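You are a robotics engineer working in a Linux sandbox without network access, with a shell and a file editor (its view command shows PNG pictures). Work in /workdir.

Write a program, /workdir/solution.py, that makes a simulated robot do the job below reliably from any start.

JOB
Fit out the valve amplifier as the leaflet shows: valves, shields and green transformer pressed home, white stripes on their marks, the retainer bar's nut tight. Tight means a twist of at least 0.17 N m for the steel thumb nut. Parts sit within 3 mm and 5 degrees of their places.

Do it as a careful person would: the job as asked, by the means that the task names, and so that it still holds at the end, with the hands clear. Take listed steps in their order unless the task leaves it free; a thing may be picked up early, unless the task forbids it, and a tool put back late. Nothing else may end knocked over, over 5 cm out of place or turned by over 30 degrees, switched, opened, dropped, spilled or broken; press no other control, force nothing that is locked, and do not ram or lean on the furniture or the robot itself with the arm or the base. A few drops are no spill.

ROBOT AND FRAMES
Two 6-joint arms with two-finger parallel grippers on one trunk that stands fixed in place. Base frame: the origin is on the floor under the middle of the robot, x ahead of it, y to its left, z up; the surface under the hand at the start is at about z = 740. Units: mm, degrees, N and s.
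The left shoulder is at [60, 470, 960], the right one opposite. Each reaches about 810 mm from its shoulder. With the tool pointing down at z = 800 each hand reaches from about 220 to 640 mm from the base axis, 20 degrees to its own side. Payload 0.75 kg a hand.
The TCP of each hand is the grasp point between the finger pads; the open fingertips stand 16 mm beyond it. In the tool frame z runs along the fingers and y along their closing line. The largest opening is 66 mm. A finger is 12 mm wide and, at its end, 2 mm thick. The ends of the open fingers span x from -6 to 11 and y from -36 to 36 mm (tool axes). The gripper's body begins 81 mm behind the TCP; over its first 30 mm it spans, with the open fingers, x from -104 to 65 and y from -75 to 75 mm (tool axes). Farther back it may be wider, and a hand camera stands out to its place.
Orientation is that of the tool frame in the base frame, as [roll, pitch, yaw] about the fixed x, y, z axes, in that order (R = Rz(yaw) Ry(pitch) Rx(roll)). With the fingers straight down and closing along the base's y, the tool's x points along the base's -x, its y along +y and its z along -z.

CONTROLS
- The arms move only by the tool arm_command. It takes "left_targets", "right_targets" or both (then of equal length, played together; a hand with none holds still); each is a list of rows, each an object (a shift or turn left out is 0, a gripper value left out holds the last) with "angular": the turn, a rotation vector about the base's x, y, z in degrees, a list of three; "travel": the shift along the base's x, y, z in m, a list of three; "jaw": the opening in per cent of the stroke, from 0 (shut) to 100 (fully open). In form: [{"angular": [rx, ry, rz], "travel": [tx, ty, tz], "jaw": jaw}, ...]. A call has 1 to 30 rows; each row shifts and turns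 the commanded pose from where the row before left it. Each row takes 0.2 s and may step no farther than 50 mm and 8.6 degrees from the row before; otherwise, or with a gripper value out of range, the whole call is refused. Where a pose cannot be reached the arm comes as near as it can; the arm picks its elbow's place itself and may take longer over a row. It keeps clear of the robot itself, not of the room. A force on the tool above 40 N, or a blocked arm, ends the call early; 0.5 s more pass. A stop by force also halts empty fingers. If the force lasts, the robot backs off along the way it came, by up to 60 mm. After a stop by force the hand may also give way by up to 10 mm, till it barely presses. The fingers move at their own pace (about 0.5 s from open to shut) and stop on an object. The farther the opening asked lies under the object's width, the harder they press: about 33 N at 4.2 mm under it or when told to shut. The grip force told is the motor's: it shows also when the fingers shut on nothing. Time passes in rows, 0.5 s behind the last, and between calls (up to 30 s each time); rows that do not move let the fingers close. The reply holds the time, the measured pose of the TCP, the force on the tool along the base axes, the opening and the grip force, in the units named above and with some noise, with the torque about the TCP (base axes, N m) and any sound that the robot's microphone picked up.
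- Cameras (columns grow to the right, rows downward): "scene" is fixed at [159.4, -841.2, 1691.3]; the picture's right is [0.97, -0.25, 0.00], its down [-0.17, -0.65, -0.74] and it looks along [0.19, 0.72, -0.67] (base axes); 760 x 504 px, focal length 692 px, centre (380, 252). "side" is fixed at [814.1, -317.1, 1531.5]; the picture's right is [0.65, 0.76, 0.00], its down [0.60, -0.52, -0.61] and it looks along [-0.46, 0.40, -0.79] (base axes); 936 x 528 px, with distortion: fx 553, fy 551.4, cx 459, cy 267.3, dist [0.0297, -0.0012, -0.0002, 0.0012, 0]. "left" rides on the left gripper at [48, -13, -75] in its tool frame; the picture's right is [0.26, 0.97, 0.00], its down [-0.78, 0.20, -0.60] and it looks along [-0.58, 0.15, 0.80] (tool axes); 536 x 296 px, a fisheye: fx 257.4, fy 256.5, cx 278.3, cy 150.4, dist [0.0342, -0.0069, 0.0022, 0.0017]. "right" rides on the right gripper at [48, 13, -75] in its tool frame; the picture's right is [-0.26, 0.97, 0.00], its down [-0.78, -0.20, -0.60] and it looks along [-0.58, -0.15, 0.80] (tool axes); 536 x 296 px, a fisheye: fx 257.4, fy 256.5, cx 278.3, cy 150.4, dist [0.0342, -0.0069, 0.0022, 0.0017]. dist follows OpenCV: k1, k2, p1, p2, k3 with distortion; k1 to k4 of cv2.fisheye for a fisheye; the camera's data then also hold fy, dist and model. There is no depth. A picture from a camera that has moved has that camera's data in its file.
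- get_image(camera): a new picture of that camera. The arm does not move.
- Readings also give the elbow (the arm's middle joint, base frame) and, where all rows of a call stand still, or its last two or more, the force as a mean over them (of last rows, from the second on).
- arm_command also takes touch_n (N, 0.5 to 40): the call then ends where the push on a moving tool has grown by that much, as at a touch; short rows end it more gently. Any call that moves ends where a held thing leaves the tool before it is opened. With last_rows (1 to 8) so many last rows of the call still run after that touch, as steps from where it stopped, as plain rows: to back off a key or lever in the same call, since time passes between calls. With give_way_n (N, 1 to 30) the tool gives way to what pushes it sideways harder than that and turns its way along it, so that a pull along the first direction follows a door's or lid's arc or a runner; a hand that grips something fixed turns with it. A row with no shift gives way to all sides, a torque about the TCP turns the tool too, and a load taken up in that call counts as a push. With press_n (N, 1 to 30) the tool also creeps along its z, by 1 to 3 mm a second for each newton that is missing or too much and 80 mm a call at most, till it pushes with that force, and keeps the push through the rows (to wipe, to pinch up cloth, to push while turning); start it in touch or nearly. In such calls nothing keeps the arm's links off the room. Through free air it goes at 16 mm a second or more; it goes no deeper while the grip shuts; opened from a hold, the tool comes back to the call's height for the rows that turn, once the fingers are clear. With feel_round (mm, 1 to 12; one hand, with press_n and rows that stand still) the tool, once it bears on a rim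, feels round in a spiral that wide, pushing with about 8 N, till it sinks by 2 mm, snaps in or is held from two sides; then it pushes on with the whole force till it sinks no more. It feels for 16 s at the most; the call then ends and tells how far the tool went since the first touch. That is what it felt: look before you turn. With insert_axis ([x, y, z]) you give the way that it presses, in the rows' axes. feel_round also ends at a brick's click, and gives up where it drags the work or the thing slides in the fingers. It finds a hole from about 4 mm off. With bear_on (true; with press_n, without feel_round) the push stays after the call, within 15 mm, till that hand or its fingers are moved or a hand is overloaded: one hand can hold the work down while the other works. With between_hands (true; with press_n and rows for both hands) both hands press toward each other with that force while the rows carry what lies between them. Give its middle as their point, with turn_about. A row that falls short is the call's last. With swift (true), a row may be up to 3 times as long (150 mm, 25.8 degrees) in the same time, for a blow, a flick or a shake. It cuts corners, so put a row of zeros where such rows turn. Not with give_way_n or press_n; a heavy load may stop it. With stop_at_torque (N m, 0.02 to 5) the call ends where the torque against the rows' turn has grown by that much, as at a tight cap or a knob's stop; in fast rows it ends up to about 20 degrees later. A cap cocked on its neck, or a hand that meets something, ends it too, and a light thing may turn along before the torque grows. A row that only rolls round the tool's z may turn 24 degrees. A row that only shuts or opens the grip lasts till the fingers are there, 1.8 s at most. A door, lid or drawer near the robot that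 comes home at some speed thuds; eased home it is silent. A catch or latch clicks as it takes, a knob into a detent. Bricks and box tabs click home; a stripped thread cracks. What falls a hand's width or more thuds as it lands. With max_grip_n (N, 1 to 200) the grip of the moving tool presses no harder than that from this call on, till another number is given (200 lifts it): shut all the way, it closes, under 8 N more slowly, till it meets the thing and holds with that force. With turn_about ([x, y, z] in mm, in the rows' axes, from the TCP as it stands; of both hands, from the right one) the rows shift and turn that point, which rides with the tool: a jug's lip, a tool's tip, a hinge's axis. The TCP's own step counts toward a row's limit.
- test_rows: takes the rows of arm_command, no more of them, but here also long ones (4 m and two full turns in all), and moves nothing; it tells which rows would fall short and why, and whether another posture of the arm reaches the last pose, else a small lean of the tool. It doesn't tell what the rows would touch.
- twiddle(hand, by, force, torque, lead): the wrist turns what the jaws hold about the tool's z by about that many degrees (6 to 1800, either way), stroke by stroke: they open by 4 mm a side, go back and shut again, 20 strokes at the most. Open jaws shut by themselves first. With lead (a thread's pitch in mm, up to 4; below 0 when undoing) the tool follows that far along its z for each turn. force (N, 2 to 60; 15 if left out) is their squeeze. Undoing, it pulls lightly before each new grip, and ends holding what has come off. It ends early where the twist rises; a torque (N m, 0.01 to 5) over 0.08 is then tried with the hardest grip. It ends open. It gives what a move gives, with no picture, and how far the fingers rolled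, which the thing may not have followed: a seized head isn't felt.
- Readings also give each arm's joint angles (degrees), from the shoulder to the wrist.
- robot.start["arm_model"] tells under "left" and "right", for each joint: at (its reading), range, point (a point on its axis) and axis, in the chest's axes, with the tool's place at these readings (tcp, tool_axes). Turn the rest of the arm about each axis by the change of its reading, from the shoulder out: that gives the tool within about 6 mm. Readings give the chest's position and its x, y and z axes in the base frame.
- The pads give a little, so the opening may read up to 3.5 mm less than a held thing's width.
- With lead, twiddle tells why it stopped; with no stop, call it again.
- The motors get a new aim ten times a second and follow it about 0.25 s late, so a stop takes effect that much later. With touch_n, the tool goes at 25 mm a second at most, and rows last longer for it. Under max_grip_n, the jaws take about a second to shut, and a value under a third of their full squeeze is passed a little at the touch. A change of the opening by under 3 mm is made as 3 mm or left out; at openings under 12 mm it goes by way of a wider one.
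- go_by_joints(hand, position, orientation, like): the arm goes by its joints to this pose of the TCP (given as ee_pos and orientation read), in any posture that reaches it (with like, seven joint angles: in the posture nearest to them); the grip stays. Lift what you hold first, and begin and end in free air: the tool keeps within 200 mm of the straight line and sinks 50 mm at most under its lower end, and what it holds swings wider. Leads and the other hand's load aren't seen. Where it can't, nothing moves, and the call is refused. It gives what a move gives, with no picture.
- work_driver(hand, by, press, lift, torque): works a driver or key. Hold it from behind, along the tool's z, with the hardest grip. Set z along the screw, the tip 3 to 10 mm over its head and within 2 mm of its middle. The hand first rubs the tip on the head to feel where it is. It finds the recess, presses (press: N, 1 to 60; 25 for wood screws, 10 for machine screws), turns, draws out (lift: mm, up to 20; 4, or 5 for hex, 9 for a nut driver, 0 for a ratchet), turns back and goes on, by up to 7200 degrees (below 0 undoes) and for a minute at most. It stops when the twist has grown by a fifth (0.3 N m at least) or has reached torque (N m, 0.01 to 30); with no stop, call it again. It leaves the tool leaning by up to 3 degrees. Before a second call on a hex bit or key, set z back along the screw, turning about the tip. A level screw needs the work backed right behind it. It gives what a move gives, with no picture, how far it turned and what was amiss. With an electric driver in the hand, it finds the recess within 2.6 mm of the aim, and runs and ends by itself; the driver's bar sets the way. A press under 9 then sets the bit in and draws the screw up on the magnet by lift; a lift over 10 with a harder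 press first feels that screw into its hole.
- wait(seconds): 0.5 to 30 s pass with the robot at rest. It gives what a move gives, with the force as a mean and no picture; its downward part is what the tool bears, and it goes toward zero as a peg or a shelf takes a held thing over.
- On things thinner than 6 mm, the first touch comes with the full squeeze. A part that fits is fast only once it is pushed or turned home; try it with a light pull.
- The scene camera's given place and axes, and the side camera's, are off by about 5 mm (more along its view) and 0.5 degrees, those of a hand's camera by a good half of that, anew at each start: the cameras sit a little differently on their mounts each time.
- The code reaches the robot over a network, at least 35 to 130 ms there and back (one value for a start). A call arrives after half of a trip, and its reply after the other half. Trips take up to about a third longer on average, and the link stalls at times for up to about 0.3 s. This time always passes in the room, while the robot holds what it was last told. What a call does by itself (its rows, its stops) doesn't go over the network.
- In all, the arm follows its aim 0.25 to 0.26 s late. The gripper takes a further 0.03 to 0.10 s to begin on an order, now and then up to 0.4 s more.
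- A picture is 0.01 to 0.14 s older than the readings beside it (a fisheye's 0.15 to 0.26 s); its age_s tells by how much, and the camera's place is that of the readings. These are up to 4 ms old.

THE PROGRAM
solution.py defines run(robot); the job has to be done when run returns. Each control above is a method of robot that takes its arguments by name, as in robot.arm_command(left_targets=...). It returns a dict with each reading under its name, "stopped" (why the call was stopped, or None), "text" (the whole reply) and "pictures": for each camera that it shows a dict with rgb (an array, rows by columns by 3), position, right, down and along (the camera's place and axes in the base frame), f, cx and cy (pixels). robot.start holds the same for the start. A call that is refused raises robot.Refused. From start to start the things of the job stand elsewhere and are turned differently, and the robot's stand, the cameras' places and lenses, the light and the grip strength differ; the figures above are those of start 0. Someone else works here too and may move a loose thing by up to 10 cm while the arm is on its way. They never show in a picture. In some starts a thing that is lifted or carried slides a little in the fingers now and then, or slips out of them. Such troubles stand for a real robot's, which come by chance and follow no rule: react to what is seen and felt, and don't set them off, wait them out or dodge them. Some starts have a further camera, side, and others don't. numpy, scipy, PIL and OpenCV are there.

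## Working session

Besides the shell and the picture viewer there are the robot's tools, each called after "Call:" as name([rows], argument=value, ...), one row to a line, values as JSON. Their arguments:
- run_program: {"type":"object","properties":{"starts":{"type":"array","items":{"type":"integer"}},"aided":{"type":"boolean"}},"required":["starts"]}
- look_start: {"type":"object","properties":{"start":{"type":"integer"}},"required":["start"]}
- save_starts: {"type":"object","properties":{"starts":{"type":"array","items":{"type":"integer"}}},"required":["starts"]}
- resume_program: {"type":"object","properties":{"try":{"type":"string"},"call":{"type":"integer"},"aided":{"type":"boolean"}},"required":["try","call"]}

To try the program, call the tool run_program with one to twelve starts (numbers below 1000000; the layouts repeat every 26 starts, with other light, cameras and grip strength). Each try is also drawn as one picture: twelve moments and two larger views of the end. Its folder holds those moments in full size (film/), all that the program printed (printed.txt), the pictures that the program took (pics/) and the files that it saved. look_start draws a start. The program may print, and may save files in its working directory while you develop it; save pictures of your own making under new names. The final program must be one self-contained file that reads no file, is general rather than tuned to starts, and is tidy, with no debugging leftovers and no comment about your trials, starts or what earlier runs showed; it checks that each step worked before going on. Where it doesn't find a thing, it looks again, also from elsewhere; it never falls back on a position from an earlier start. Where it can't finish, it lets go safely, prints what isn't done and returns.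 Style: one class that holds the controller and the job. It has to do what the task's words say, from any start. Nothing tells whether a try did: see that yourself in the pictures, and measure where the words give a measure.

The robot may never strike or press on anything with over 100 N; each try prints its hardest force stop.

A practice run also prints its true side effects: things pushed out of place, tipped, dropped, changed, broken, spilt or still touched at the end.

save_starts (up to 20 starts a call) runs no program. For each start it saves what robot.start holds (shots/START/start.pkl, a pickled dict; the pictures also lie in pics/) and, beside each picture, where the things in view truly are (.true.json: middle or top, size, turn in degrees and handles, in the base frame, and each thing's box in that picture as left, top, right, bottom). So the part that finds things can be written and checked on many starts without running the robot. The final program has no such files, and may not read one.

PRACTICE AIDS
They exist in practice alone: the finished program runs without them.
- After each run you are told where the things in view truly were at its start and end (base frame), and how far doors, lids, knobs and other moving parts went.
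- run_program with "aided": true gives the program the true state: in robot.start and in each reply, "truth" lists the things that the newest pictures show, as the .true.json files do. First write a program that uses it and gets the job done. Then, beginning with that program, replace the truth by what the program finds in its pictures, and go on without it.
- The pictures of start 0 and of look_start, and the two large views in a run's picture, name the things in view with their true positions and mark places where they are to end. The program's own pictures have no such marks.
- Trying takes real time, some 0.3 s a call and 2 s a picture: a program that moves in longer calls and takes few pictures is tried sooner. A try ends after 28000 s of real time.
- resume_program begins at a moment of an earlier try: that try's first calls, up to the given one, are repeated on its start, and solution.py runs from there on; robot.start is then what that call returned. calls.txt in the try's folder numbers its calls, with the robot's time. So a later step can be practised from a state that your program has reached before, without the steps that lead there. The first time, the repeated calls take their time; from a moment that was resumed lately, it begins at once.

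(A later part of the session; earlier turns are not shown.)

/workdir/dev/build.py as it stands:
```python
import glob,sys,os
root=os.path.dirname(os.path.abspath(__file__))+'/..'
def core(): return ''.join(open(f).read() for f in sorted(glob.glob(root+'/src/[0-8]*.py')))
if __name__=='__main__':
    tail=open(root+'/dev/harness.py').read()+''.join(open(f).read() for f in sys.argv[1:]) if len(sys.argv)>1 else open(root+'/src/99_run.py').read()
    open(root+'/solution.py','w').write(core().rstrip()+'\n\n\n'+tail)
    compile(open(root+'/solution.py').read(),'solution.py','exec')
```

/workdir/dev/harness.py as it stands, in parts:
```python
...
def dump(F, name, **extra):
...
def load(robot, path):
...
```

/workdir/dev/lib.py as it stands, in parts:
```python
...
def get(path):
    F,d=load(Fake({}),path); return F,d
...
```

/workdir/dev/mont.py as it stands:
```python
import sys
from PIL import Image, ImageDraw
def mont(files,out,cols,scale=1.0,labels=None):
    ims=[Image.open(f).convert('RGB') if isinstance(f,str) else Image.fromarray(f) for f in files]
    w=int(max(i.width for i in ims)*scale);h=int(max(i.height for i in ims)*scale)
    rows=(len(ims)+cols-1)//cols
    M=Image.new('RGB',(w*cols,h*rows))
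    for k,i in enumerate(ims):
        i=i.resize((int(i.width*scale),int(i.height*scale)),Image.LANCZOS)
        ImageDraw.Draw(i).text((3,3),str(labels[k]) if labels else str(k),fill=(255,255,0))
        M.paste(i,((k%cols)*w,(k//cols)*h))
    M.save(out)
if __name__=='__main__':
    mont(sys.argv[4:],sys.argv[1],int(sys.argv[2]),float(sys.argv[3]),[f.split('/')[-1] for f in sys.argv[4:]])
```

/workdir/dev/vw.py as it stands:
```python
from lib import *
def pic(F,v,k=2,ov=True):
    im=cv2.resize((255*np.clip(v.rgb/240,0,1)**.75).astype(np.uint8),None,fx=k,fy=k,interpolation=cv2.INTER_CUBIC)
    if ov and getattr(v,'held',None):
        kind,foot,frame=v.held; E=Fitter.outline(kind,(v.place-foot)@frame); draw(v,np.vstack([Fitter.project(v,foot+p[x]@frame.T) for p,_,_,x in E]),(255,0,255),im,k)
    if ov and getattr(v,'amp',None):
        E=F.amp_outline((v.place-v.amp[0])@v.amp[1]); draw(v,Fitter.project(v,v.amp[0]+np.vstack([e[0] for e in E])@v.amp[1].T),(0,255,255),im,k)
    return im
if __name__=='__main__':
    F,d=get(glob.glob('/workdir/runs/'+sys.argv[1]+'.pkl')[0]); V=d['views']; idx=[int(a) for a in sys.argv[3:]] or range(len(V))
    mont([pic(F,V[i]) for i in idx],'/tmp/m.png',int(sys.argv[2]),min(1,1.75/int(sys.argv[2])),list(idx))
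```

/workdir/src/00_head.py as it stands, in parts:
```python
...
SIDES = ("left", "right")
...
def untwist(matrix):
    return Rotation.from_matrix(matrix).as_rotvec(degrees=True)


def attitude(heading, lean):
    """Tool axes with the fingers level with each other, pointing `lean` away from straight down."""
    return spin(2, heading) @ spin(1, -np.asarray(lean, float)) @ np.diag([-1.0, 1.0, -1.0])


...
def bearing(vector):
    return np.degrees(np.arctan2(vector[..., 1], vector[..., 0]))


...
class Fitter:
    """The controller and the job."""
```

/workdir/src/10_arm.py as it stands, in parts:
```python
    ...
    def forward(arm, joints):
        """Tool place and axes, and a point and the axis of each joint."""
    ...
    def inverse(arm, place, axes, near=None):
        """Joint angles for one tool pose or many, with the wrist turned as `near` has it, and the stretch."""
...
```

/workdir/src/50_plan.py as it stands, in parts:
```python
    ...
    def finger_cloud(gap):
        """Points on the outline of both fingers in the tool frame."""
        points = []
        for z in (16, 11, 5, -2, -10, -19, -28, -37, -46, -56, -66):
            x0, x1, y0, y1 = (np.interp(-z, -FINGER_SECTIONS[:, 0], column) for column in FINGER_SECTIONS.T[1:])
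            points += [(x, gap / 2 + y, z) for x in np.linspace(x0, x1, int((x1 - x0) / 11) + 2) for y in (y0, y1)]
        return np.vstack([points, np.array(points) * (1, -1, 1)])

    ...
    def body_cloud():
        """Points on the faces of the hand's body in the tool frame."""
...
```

```bash
cd /workdir; cut -c1-260 runs/038_start0/printed.txt | tail -60; cat > /tmp/q.py <<'E'
from lib import *
import glob
for p in sorted(glob.glob('/workdir/runs/038_start0/m*.pkl')):
    d=pickle.load(open(p,'rb'))
    for n,name,kw,r in d['log']:
        if 'out of reach' in r.get('text',''):
            print(n,[l for l in r['text'].split('\n') if 'reach' in l], r['left_joint angles'], r['left_ee_pos'], r['left_orientation'], r['left_elbow'])
E
cd dev; PYTHONPATH=. python3 /tmp/q.py
```

```text
dump m0 call 542 t 843.8
  #542 next_move(0) ==== bar (37.0, 41.0): bar at [312.,-127.,750.] left merit 6.1 lean 30 head -80 h 10 aside None t 844
  #545 confirm(0) v0 score 0.97 moved [-0.1,1.2,1.5] z 751.5 tilt [0.1,-0.7]
  #550 confirm(0) v1 score 1.13 moved [0.8,-2.4,-2.] z 749.5 tilt [-0.1,-0.4]
  #551 settle(1) MISS [0.2,1.3,-0.8]
  #554 inspect(1) v2 share 0.73/0.71 change [0.8,-0.5,0.7,-0.1,-0.4] gap 32.8
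  #556 inspect(1) v3 share 0.84/0.75 change [1.7,-0.6,0.3,0.5,-0.6] gap 32.8
  #556 sight_again(0) share 0.70 n 14 off [-0.5,-1.,0.6] [-0.1,0.4,0.8] | true-est (tool x,y,z) [-3.1,1.6,1.5] tilt 0 est [-0.3,-0.9]
  #558 inspect(1) v4 share 0.76/0.70 change [1.7,-0.9,0.1,-0.2,-0.8] gap 32.8
  #558 sight_again(0) share 0.73 n 32 off [-0.2,-0.8,-1.2] [-0.1,-0.6,0.3] | true-est (tool x,y,z) [-2.9,-0.7,-0.2] tilt 1 est [-0.3,2.]
  #563 aim_over(4) [-0.1,-0.5,5.7]
  #567 touch_down(4) [-1.9,-0.7,2.7]
  #570 seek(3) True [1.,-0.7,-3.4]
  #572 touch_down(2) [-0.,0.1,0.3]
  #577 touch_down(5) [-0.3,-0.3,1.1]
dump m1 call 580 t 890.6
  #580 next_move(0) ==== nut (37.0, 41.0): nut at [260.,228.,740.] left merit 3.3 lean 25 head 16 h 15 aside None t 891
  #583 confirm(0) v0 score 1.12 moved [-1.7,0.9,-0.2] z 740.0 tilt [0.2,0.]
  #589 settle(5) MISS [-0.1,1.2,14.7]
  #591 lower(2) False [-4.6,10.9,35.2]
Traceback (most recent call last):
  File "solution.py", line 1976, in run
    F.advance(kind, spot)
    ~~~~~~~~~^^^^^^^^^^^^
  File "solution.py", line 1714, in advance
    self.take(move)
    ~~~~~~~~~^^^^^^
  File "solution.py", line 1362, in take
    self.reach_for(arm, part)
    ~~~~~~~~~~~~~~^^^^^^^^^^^
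  File "solution.py", line 1378, in reach_for
    raise Trouble(f"the fingers met something over a {NAMES[part.kind]}")
<run_path>.Trouble: the fingers met something over a thumb nut
dump m2 call 591 t 905.9Traceback (most recent call last):
  File "/tmp/q.py", line 1, in <module>
    from lib import *
  File "/workdir/dev/lib.py", line 5, in <module>
    exec(compile(build.core(),'/tmp/core_%d.py'%os.getpid(),'exec'))
    ~~~~^^^^^^^^^^^^^^^^^^^^^^^^^^^^^^^^^^^^^^^^^^^^^^^^^^^^^^^^^^^^
  File "/tmp/core_6506.py", line 9, in <module>
    import cv2
ModuleNotFoundError: No module named 'cv2'
```

```bash
cd /workdir/dev; echo $PYTHONPATH; PYTHONPATH=$PYTHONPATH:. python3 /tmp/q.py; python3 - <<'E'
import pickle
d=pickle.load(open('/workdir/shots/0/start.pkl','rb'))
print(d['arm_model'])
E
```

```text
582 ["left hand out of reach, approached as far as the arm can: row 26 (row 26: the arm would meet the robot's body; short by 18.0 mm and 0.0 degrees)"] [67.8, 15.2, 0.0, 133.5, -47.4, 36.8, 116.5] [257.4, 220.3, 799.0] [177.8, 26.5, -171.8] [111.1, 343.8, 1234.0]
584 ["left hand out of reach, approached as far as the arm can: row 1 (row 1: the arm would meet the robot's body; short by 9.0 mm and 0.0 degrees)"] [67.8, 15.2, 0.0, 133.5, -47.4, 36.8, 116.5] [257.3, 220.5, 798.7] [177.7, 26.5, -171.8] [111.1, 343.8, 1234.0]
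585 ["left hand out of reach, approached as far as the arm can: row 1 (row 1: the arm would meet the robot's body; short by 6.0 mm and 0.0 degrees)"] [67.8, 15.4, 0.0, 133.6, -47.7, 36.7, 116.9] [257.2, 220.2, 797.8] [177.8, 26.5, -171.8] [112.2, 343.0, 1232.9]
586 ["left hand out of reach, approached as far as the arm can: row 1 (row 1: the arm would meet the robot's body; short by 9.0 mm and 0.0 degrees)"] [67.8, 15.4, 0.0, 133.6, -47.7, 36.7, 116.9] [257.1, 220.3, 797.7] [177.7, 26.5, -171.8] [112.2, 343.0, 1232.9]
587 ["left hand out of reach, approached as far as the arm can: row 1 (row 1: the arm would meet the robot's body; short by 9.0 mm and 0.0 degrees)"] [67.8, 15.4, 0.0, 133.6, -47.7, 36.6, 116.9] [256.9, 220.5, 797.5] [177.7, 26.5, -171.9] [112.2, 343.0, 1232.9]
588 ["left hand out of reach, approached as far as the arm can: row 1 (row 1: the arm would meet the robot's body; short by 9.0 mm and 0.0 degrees)"] [67.9, 15.4, 0.0, 133.6, -47.7, 36.6, 116.9] [256.8, 220.6, 797.4] [177.7, 26.5, -171.9] [112.2, 343.0, 1232.9]
589 ["left hand out of reach, approached as far as the arm can: row 1 (row 1: the arm would meet the robot's body; short by 9.0 mm and 0.0 degrees)"] [67.9, 15.4, 0.0, 133.7, -47.7, 36.6, 116.9] [256.7, 220.7, 797.3] [177.6, 26.5, -171.9] [112.2, 343.0, 1232.9]
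590 ["left hand out of reach, approached as far as the arm can: row 1 (row 1: the arm would meet the robot's body; short by 12.0 mm and 1.0 degrees)"] [67.9, 15.4, 0.0, 133.7, -47.7, 36.6, 116.9] [256.4, 220.9, 797.2] [177.6, 26.5, -171.9] [112.2, 343.0, 1232.9]
{'left': {'at': [51.3, 13.82, 0.0, 75.04, 0.01, 91.95, 51.22], 'range': [[-175.0, 175.0], [-104.0, 70.0], [0.0, 0.0], [2.0, 178.0], [-175.0, 175.0], [-105.0, 126.0], [-175.0, 175.0]], 'point': [[60.0, 470.0, -48.0], [60.0, 470.0, 0.0], [60.0, 470.0, 0.0], [141.0, 368.9, 277.1], [266.0, 212.9, 281.1], [328.5, 134.9, 283.0], [327.6, 136.0, 178.3]], 'axis': [[0.0, 0.0, -1.0], [0.7804, 0.6253, 0.0], [0.0, 0.0, 0.0], [0.7804, 0.6253, 0.0], [-0.6252, 0.7802, -0.0199], [0.7804, 0.6253, -0.0002], [0.009, -0.0109, 0.9999]], 'slides': [False, False, False, False, False, False, False], 'tcp': [326.8, 137.0, 83.3], 'tool_axes': [[-1.0, 0.0005, 0.0082], [0.0006, 0.9999, 0.0109], [-0.0082, 0.0109, -0.9999]]}, 'right': {'at': [49.87, 5.18, 0.0, 81.54, 0.02, 93.99, 49.81], 'range': [[-175.0, 175.0], [-104.0, 70.0], [0.0, 0.0], [2.0, 178.0], [-175.0, 175.0], [-105.0, 126.0], [-175.0, 175.0]], 'point': [[60.0, -470.0, -48.1], [60.0, -470.0, 0.0], [60.0, -470.0, 0.0], [115.7, -404.0, 293.4], [244.4, -251.3, 304.8], [308.7, -175.0, 310.6], [307.8, -175.9, 205.8]], 'axis': [[0.0, 0.0, 1.0], [-0.7646, 0.6445, 0.0], [0.0, 0.0, 0.0], [-0.7646, 0.6445, 0.0], [0.6434, 0.7634, 0.0572], [-0.7646, 0.6445, 0.0004], [-0.0083, -0.0092, -0.9999]], 'slides': [False, False, False, False, False, False, False], 'tcp': [307.1, -176.8, 110.8], 'tool_axes': [[-1.0, -0.0003, 0.0075], [-0.0003, 1.0, -0.0092], [-0.0075, -0.0092, -0.9999]]}}
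```

View /workdir/start0/pics/000_scene.png

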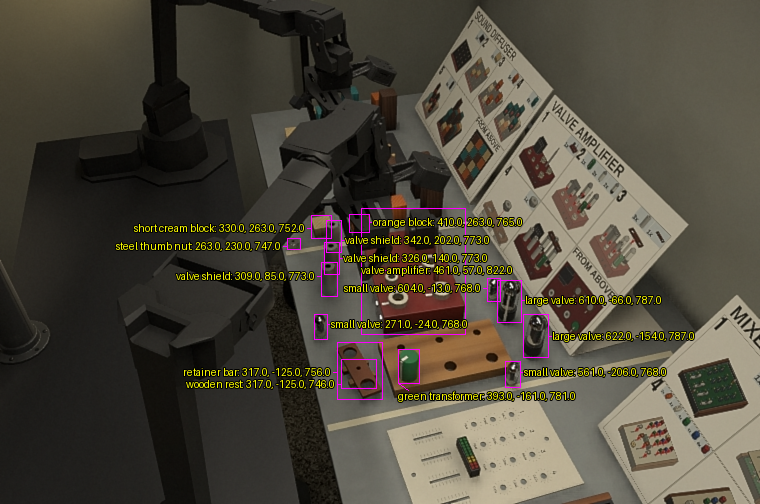

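View /workdir/start0/pics/000_side.png

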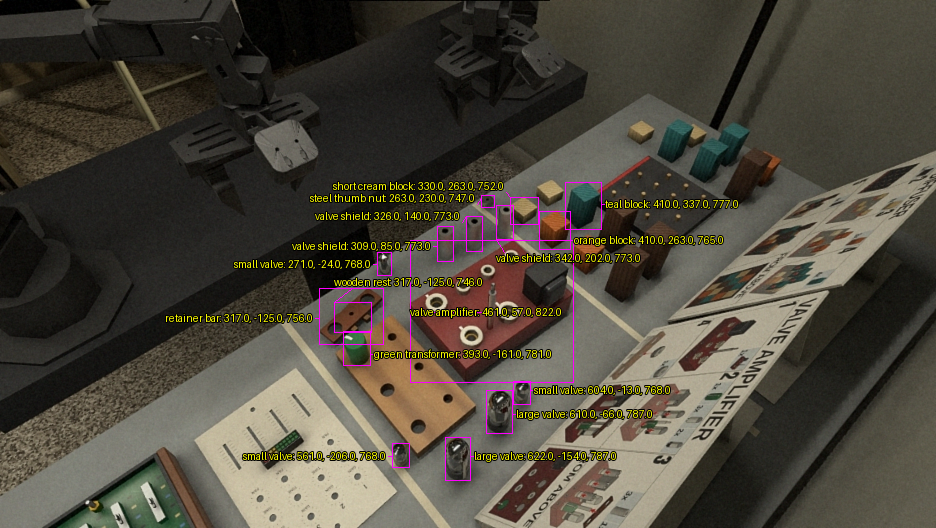

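```bash
cd /workdir; cat > dev/e17.py <<'E'
def run(robot):
    F = Fitter(robot); out = []; rng = np.random.default_rng(1)
    for k in range(160):
        arm = F.arms[SIDES[k % 2]]
        P0, A0 = F.forward(arm, arm.joints)[:2]
        y = rng.uniform(-250, 300) * -arm.sign; z = rng.choice([750., 770., 800., 830.]); A = attitude(rng.uniform(-110, 110) if k % 4 < 2 else rng.uniform(-30, 30), rng.uniform(-10, 70))
        P = np.array([380., y, z])
        if F.inverse(arm, P, A)[1] > 600: P[0] = 320.
        if F.inverse(arm, P, A)[1] > 600: continue
        mid = np.array([P[0], y, 1000.])
        rows = [dict(travel=((mid - P0) / 1000).tolist(), angular=untwist(A @ A0.T).tolist()), dict(travel=((P - mid) / 1000).tolist())] + [dict(travel=[-.006, 0, 0])] * 28
        r = robot.test_rows(**{arm.side + '_targets': rows})
        if k < 8: print(P, {a: b for a, b in r.items() if a != 'pictures'})
        out.append((arm.side, P, A, r['text']))
    pickle.dump(out, open('probe.pkl', 'wb'))
E
python3 dev/build.py dev/e17.py
```

```text
(no output)
```

Call:
run_program(starts=[0])

```text
start 0: the program ran to its end; ended at 5 s after 109 calls; force stops 0; side effects: none; picture: runs/039_start0/film.png
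truly, at the start (base frame, mm): valve amplifier middle [461.0, 57.0, 822.0], turned -93.0 degrees; retainer bar middle [317.0, -125.0, 756.0], turned -80.0 degrees; large valve middle [610.0, -66.0, 787.0], turned -35.0 degrees; large valve middle [622.0, -154.0, 787.0], turned 85.0 degrees; small valve middle [604.0, -13.0, 768.0], turned -164.0 degrees; small valve middle [271.0, -24.0, 768.0], turned -52.0 degrees; small valve middle [561.0, -206.0, 768.0], turned 65.0 degrees; green transformer middle [393.0, -161.0, 781.0], turned -65.0 degrees; valve shield middle [309.0, 85.0, 773.0], turned 87.0 degrees; valve shield middle [326.0, 140.0, 773.0], turned -177.0 degrees; valve shield middle [342.0, 202.0, 773.0], turned 31.0 degrees; steel thumb nut middle [263.0, 230.0, 747.0], turned -92.0 degrees; orange block middle [410.0, 263.0, 765.0], turned -94.0 degrees; short cream block middle [330.0, 263.0, 752.0], turned -90.0 degrees; wooden rest middle [317.0, -125.0, 746.0], turned 10.0 degrees; teal block middle [410.0, 337.0, 777.0], turned -98.0 degrees
truly, at the end (base frame, mm): valve amplifier middle [461.0, 57.0, 822.0], turned -93.0 degrees; retainer bar middle [317.0, -125.0, 756.0], turned -80.0 degrees; large valve middle [610.0, -66.0, 787.0], turned -35.0 degrees; large valve middle [622.0, -154.0, 787.0], turned 85.0 degrees; small valve middle [604.0, -13.0, 768.0], turned -164.0 degrees; small valve middle [271.0, -24.0, 768.0], turned -52.0 degrees; small valve middle [561.0, -206.0, 768.0], turned 65.0 degrees; green transformer middle [393.0, -161.0, 781.0], turned -65.0 degrees; valve shield middle [309.0, 85.0, 773.0], turned 87.0 degrees; valve shield middle [326.0, 140.0, 773.0], turned -177.0 degrees; valve shield middle [342.0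, 202.0, 773.0], turned 31.0 degrees; steel thumb nut middle [263.0, 230.0, 747.0], turned -92.0 degrees; orange block middle [410.0, 263.0, 765.0], turned -94.0 degrees; short cream block middle [330.0, 263.0, 752.0], turned -90.0 degrees; wooden rest middle [317.0, -125.0, 746.0], turned 10.0 degrees; teal block middle [410.0, 337.0, 777.0], turned -98.0 degrees
[380.   31.5 830. ] {'stopped': None, 'text': "left hand would fall short: row 25, 26, 27, 28, 29, 30 (row 25: the arm would meet the robot's body; short by 5.0 mm and 0.0 degrees; no clear posture reaches the last pose from here)", 'left hand would fall short': "row 25, 26, 27, 28, 29, 30 (row 25: the arm would meet the robot's body; short by 5.0 mm and 0.0 degrees; no clear posture reaches the last pose from here)"}
[380.   -24.94 800.  ] {'stopped': None, 'text': "left hand would fall short: row 20, 21, 22, 23, 24, 25, 26, 27, 28, 29, 30 (row 20: the arm would meet the robot's body; short by 8.0 mm and 0.0 degrees; no clear posture reaches the last pose from here)", 'left hand would fall short': "row 20, 21, 22, 23, 24, 25, 26, 27, 28, 29, 30 (row 20: the arm would meet the robot's body; short by 8.0 mm and 0.0 degrees; no clear posture reaches the last pose from here)"}
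[380.   -45.98 800.  ] {'stopped': None, 'text': "right hand would fall short: row 19, 20, 21, 22, 23, 24, 25, 26, 27, 28, 29, 30 (row 19: the arm would meet the robot's body; short by 4.0 mm and 0.0 degrees; no clear posture reaches the last pose from here)", 'right hand would fall short': "row 19, 20, 21, 22, 23, 24, 25, 26, 27, 28, 29, 30 (row 19: the arm would meet the robot's body; short by 4.0 mm and 0.0 degrees; no clear posture reaches the last pose from here)"}
[380.   -83.24 750.  ] {'stopped': None, 'text': 'left hand would fall short: row 1, 23, 24, 25, 26, 27, 28, 29, 30 (row 1: the arm is stretched; short by 11.0 mm and 3.0 degrees; no clear posture reaches the last pose from here)', 'left hand would fall short': 'row 1, 23, 24, 25, 26, 27, 28, 29, 30 (row 1: the arm is stretched; short by 11.0 mm and 3.0 degrees; no clear posture reaches the last pose from here)'}
[ 380.   -148.63  770.  ] {'stopped': None, 'text': "right hand would fall short: row 25, 26, 27, 28, 29, 30 (row 25: the arm would meet the robot's body; short by 9.0 mm and 0.0 degrees; no clear posture reaches the last pose from here; it does with the tool turned by [-11.0, 10.0, -2.0] degrees about the base axes)", 'right hand would fall short': "row 25, 26, 27, 28, 29, 30 (row 25: the arm would meet the robot's body; short by 9.0 mm and 0.0 degrees; no clear posture reaches the last pose from here; it does with the tool turned by [-11.0, 10.0, -2.0] degrees about the base axes)"}
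```

```bash
cd /workdir/dev; cat > /tmp/q.py <<'E'
from lib import *
import re
out=pickle.load(open('/workdir/runs/039_start0/probe.pkl','rb'))
body=np.vstack([Fitter.body_cloud(),Fitter.finger_cloud(66)])
D=[]
for side,P,A,t in out:
    m=re.search(r"row (\d+): the arm would meet the robot's body; short by ([\d.]+)",t)
    if not m or int(m[1])<3: print('--',t[:150]); continue
    x=P[0]-6*(int(m[1])-2)+float(m[2]); D.append((side,np.array([x,P[1],P[2]]),A,t))
print(len(D))
def dist(pts,x0,z0): 
    a=pts[...,0]-x0; b=pts[...,2]-z0
    return np.hypot(np.maximum(a,0),np.maximum(b,0))+np.minimum(np.maximum(a,b),0)
C=np.array([P+body@A.T for _,P,A,_ in D])
res=[]
for x0 in range(120,240,4):
    for z0 in range(780,930,4):
        d=dist(C,x0,z0).min(1); res.append((np.std(d),x0,z0,d.mean()))
for r in sorted(res)[:8]: print(r)
_,x0,z0,_=sorted(res)[0]
for (s,P,A,t),c in zip(D,C):
    d=dist(c,x0,z0); print(s,P,'lean %.0f head %.0f'%(np.degrees(np.arccos(-A[2,2])),bearing(A[:,1])-90),'%.1f'%d.min(),body[d.argmin()])
E
PYTHONPATH=$PYTHONPATH:. python3 /tmp/q.py
```

```text
-- left hand would fall short: row 1, 23, 24, 25, 26, 27, 28, 29, 30 (row 1: the arm is stretched; short by 11.0 mm and 3.0 degrees; no clear posture rea
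-- right hand would fall short: row 23, 24, 25, 26, 27, 28, 29, 30 (row 23: joint 4, 6 at its end (1 is at the shoulder); short by 8.0 mm and 1.0 degrees
-- left hand would fall short: row 1, 29, 30 (row 1: joint 5 at its end (1 is at the shoulder); short by 5.0 mm and 4.0 degrees; no clear posture reaches
-- every row is in reach
-- every row is in reach
-- right hand would fall short: row 1, 2, 3, 4, 20, 21, 22, 23, 24, 25, 26, 27, 28, 29, 30 (row 1: the arm would meet the other arm; short by 20.0 mm and
-- left hand would fall short: row 1, 2, 12, 13, 14, 15, 16, 17, 18, 19, 20, 21, 22, 23, 24, 25, 26, 27, 28, 29, 30 (row 1: the arm is stretched; short b
-- right hand would fall short: row 13, 14, 15, 16, 17, 18, 19, 20, 21, 22, 23, 24, 25, 26, 27, 28, 29, 30 (row 13: joint 6 at its end (1 is at the shoul
-- right hand would fall short: row 1, 2 (row 1: the arm would meet the other arm; short by 34.0 mm and 7.0 degrees; another posture of the arm reaches t
-- right hand would fall short: row 1, 2, 3, 4, 5, 6, 7, 8, 9, 10, 11, 12, 13, 14, 15, 16, 17, 18, 19, 20, 21 (row 1: the arm would meet the other arm; s
-- every row is in reach
-- right hand would fall short: row 1, 2, 3, 4, 5, 6, 7, 8, 9, 10, 11, 12, 13, 14, 15, 16, 17, 18, 19, 20, 21, 22, 23, 24, 25, 26, 27, 28, 29, 30 (row 1:
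-- right hand would fall short: row 2, 3, 11, 12, 13, 14, 15, 16, 17, 18, 19, 20, 21, 22, 23, 24, 25, 26, 27, 28, 29, 30 (row 2: joint 2 at its end (1 is
-- every row is in reach
-- left hand would fall short: row 2, 3, 4, 5, 6, 7, 8, 9, 10, 11, 12, 13, 14, 15, 16, 17, 18, 19, 20, 21, 22, 23, 24, 25, 26, 27, 28, 29, 30 (row 2: the
-- right hand would fall short: row 1, 2, 3, 4, 5, 6, 7, 8, 9, 10, 11, 12, 13, 14, 15, 16, 17, 18, 19, 20, 21, 22, 23, 24, 25, 26, 27, 28, 29, 30 (row 1:
-- every row is in reach
-- left hand would fall short: row 1, 2, 30 (row 1: the arm is stretched; short by 35.0 mm and 14.0 degrees; no clear posture reaches the last pose from 
-- right hand would fall short: row 1, 2, 3, 4, 5, 6, 7, 8, 9, 10, 11, 12, 13, 14, 15, 16, 17, 18, 19, 20, 21, 22, 23, 24, 25, 26, 27, 28, 29, 30 (row 1:
-- every row is in reach
-- every row is in reach
-- every row is in reach
-- left hand would fall short: row 1, 2, 24, 25, 26, 27, 28, 29, 30 (row 1: the arm is stretched; short by 24.0 mm and 3.0 degrees; no clear posture reac
-- left hand would fall short: row 2, 3, 4, 5, 6, 7, 8, 9, 10, 11, 12, 13, 14, 15, 16, 17, 18, 19, 20, 21, 22, 23, 24, 25, 26, 27, 28, 29, 30 (row 2: joi
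-- every row is in reach
-- right hand would fall short: row 1, 2, 3, 4, 5, 6, 7, 8, 9, 10, 11, 12, 13, 14, 15, 16, 17, 18, 19, 20, 21, 22, 23, 24, 25, 26, 27, 28, 29, 30 (row 1:
-- every row is in reach
-- every row is in reach
-- right hand would fall short: row 2, 3, 4, 5, 6, 7, 8, 9, 10, 11, 12, 13, 14, 15, 16, 17, 18, 19, 20, 21, 22, 23, 24, 25, 26, 27, 28, 29, 30 (row 2: jo
-- every row is in reach
-- left hand would fall short: row 1 (row 1: the arm is stretched; short by 5.0 mm and 1.0 degrees; another posture of the arm reaches the last pose)
-- every row is in reach
-- left hand would fall short: row 1, 2 (row 1: the arm is stretched; short by 36.0 mm and 4.0 degrees; another posture of the arm reaches the last pose)
-- right hand would fall short: row 1, 2, 3, 4, 5, 6, 7, 8, 9, 10, 11, 12, 13, 14, 15, 16, 19, 20, 21, 22, 23, 24, 25, 26, 27, 28, 29, 30 (row 1: the arm
-- left hand would fall short: row 1, 30 (row 1: the arm is stretched; short by 9.0 mm and 1.0 degrees; no clear posture reaches the last pose from here;
-- every row is in reach
-- left hand would fall short: row 23, 24, 25, 26, 27, 28, 29, 30 (row 23: joint 6 at its end (1 is at the shoulder); short by 7.0 mm and 0.0 degrees; no
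-- left hand would fall short: row 1, 2, 19, 20, 21, 22, 23, 24, 25, 26, 27, 28, 29, 30 (row 1: the arm is stretched; short by 38.0 mm and 5.0 degrees; n
-- left hand would fall short: row 1, 2, 3, 4, 5, 6, 7, 8, 9, 10, 11, 12, 13, 14, 15, 16, 17, 18, 19, 20, 21, 22, 23, 24, 25, 26, 27, 28, 29, 30 (row 1: 
-- left hand would fall short: row 2, 3, 4, 5, 6, 7, 8, 9, 10, 11, 12, 13, 14, 15, 16, 17, 18, 19, 20, 21, 22, 23, 24, 25, 26, 27, 28, 29, 30 (row 2: joi
-- every row is in reach
-- every row is in reach
67
(np.float64(3.795931897906448), 184, 840, np.float64(-9.33886291756187))
(np.float64(3.795931897906448), 188, 844, np.float64(-13.33886291756187))
(np.float64(3.795931897906448), 192, 848, np.float64(-17.33886291756187))
(np.float64(3.795931897906448), 196, 852, np.float64(-21.33886291756187))
(np.float64(3.795931897906448), 200, 856, np.float64(-25.33886291756187))
(np.float64(3.795931897906448), 204, 860, np.float64(-29.33886291756187))
(np.float64(3.795931897906448), 208, 864, np.float64(-33.33886291756187))
(np.float64(3.795931897906448), 212, 868, np.float64(-37.33886291756187))
left [247.   31.5 830. ] lean 66 head -78 -6.2 [ 24.29 -58.   -56.  ]
left [280.   -24.94 800.  ] lean 50 head -28 -12.5 [ 62. -24. -92.]
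right [282.   -45.98 800.  ] lean 53 head -10 -15.3 [ 62. -24. -92.]
right [ 251.   -148.63  770.  ] lean 12 head 2 -9.3 [ 62.  24. -70.]
left [274.   254.51 770.  ] lean 27 head 2 -7.4 [ 62.  24. -92.]
right [244.   -30.99 770.  ] lean 2 head 56 -4.8 [ 28.57  58.   -46.  ]
left [245.   200.79 750.  ] lean 5 head 17 -12.3 [ 62.  24. -81.]
left [242.   220.37 800.  ] lean 28 head 83 -5.4 [ 28.57  58.   -46.  ]
left [226.   145.95 770.  ] lean 7 head -13 -8.3 [ 62. -24. -70.]
right [ 284.   -101.63  830.  ] lean 67 head 18 -10.9 [ 62.  24. -92.]
left [245.  207.2 770. ] lean 3 head 72 -3.8 [ 28.57  58.   -46.  ]
left [283.   -62.01 830.  ] lean 70 head -18 -10.9 [ 62. -24. -92.]
left [312.     0.76 750.  ] lean 48 head 20 -3.8 [  30.   30. -147.]
right [380.    77.82 750.  ] lean 68 head 17 -14.0 [  30.   30. -215.]
left [274.   176.07 750.  ] lean 38 head 16 -17.9 [ 62.  24. -92.]
right [249.   -28.34 770.  ] lean 14 head 63 -8.6 [ 20.  76. -68.]
left [282.   172.82 830.  ] lean 67 head -21 -12.2 [ 62. -24. -92.]
right [282.   29.1 800. ] lean 58 head -12 -15.5 [ 62. -24. -92.]
left [273.   286.08 750.  ] lean 32 head 12 -14.9 [ 62.  24. -92.]
right [ 239.   -299.46  830.  ] lean 58 head -52 -20.4 [ 62. -24. -70.]
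left [265.    83.13 750.  ] lean 19 head 8 -10.0 [ 62.  24. -92.]
right [313.   -59.13 770.  ] lean 53 head -25 -6.3 [  30.  -30. -147.]
left [276.    82.83 770.  ] lean 38 head 14 -16.3 [ 62.  24. -92.]
right [ 246.   -273.62  800.  ] lean 31 head -21 -11.7 [ 62. -24. -70.]
left [361.    45.33 770.  ] lean 66 head 27 -11.2 [  30.   10. -215.]
right [ 334.  -188.1  770. ] lean 58 head 10 -7.4 [  30.   30. -164.]
left [220.   266.31 830.  ] lean 19 head -84 -7.1 [ 12.5 -42.   -2. ]
left [240.   -13.79 800.  ] lean 21 head -76 -7.2 [ 28.57 -58.   -46.  ]
right [228.   -92.27 770.  ] lean 1 head -23 -4.3 [ 28.57 -58.   -46.  ]
left [244.   253.42 750.  ] lean 3 head 12 -9.8 [ 62.  24. -81.]
left [218.   105.15 830.  ] lean 50 head -33 -13.2 [ 62. -24. -70.]
left [273.    52.68 770.  ] lean 24 head -0 -5.0 [ 62. -24. -92.]
right [244.   -66.64 800.  ] lean 27 head 28 -8.0 [ 28.57  58.   -46.  ]
left [266.   210.61 800.  ] lean 35 head -25 -10.5 [ 62. -24. -70.]
right [269.   -91.18 750.  ] lean 22 head -55 -8.3 [ 20. -76. -95.]
left [228.   291.06 750.  ] lean 5 head -30 -14.5 [ 62. -24. -70.]
right [ 257.   -102.01  750.  ] lean 5 head -100 -6.4 [-20.  -76.  -81.5]
left [233.   160.27 830.  ] lean 57 head 67 -12.3 [ 62.  24. -81.]
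right [316.   -47.63 770.  ] lean 52 head -17 -3.8 [  30.  -30. -147.]
left [281.   92.7 800. ] lean 57 head -28 -12.3 [ 62. -24. -92.]
left [263.   258.19 750.  ] lean 25 head -75 -9.8 [ 20. -76. -95.]
right [235.     8.31 800.  ] lean 20 head 29 -8.0 [ 25.16  55.76 -37.  ]
left [306.   130.21 800.  ] lean 66 head -31 -6.6 [  30.  -30. -147.]
right [ 219.   -196.85  830.  ] lean 6 head -255 -7.1 [-8.9 42.  -2. ]
right [ 252.   -285.77  800.  ] lean 39 head -73 -3.6 [ 24.29 -58.   -56.  ]
right [ 229.   -149.53  750.  ] lean 6 head 22 -13.9 [ 62.  24. -70.]
left [283.   124.79 770.  ] lean 47 head -18 -12.4 [ 62. -24. -92.]
right [285.    18.78 800.  ] lean 54 head -2 -10.5 [ 62. -24. -92.]
left [257.   103.62 750.  ] lean 6 head 81 -6.4 [ 20.   76.  -81.5]
right [330.  -56.1 800. ] lean 63 head -5 -0.8 [  30.  -30. -147.]
left [288.  -91.7 750. ] lean 47 head -52 -7.2 [ 20. -76. -95.]
right [ 228.   -280.32  830.  ] lean 47 head 58 -9.2 [ 16.75  50.5  -19.  ]
left [282.   147.76 800.  ] lean 40 head -14 -9.6 [ 62. -24. -92.]
right [ 283.   -191.59  830.  ] lean 62 head 23 -11.7 [ 62.  24. -92.]
left [240.   247.14 800.  ] lean 27 head -27 -11.5 [ 28.57 -58.   -46.  ]
right [ 252.   -240.43  750.  ] lean 11 head -18 -12.2 [ 62. -24. -81.]
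left [270.   -50.33 770.  ] lean 35 head -64 -9.8 [ 20.  -76.  -81.5]
right [ 231.  -177.8  830. ] lean 60 head -265 -6.6 [ 28.57  58.   -46.  ]
left [310.   -70.24 750.  ] lean 45 head -11 -3.3 [  30.  -30. -147.]
right [282.   -46.23 800.  ] lean 49 head 23 -12.6 [ 62.  24. -92.]
left [369.   -25.64 750.  ] lean 60 head -6 -7.6 [  30.  -30. -215.]
left [271.   -10.08 750.  ] lean 23 head -0 -6.1 [ 62. -24. -92.]
right [ 279.   -127.75  800.  ] lean 39 head -10 -6.7 [ 62. -24. -92.]
right [ 257.   -281.31  750.  ] lean 7 head -252 -8.3 [-20.   76.  -81.5]
left [248.   183.63 750.  ] lean 2 head -60 -10.5 [ 20. -76. -68.]
right [ 234.   -249.54  800.  ] lean 4 head 56 -6.9 [ 20.84  53.24 -28.  ]
left [264.   202.35 770.  ] lean 18 head 8 -7.0 [ 62.  24. -81.]
```

```bash
cd /workdir/dev; python3 vw.py '038*/m1' 2 1 2 3 4
```

```text
(no output)
```

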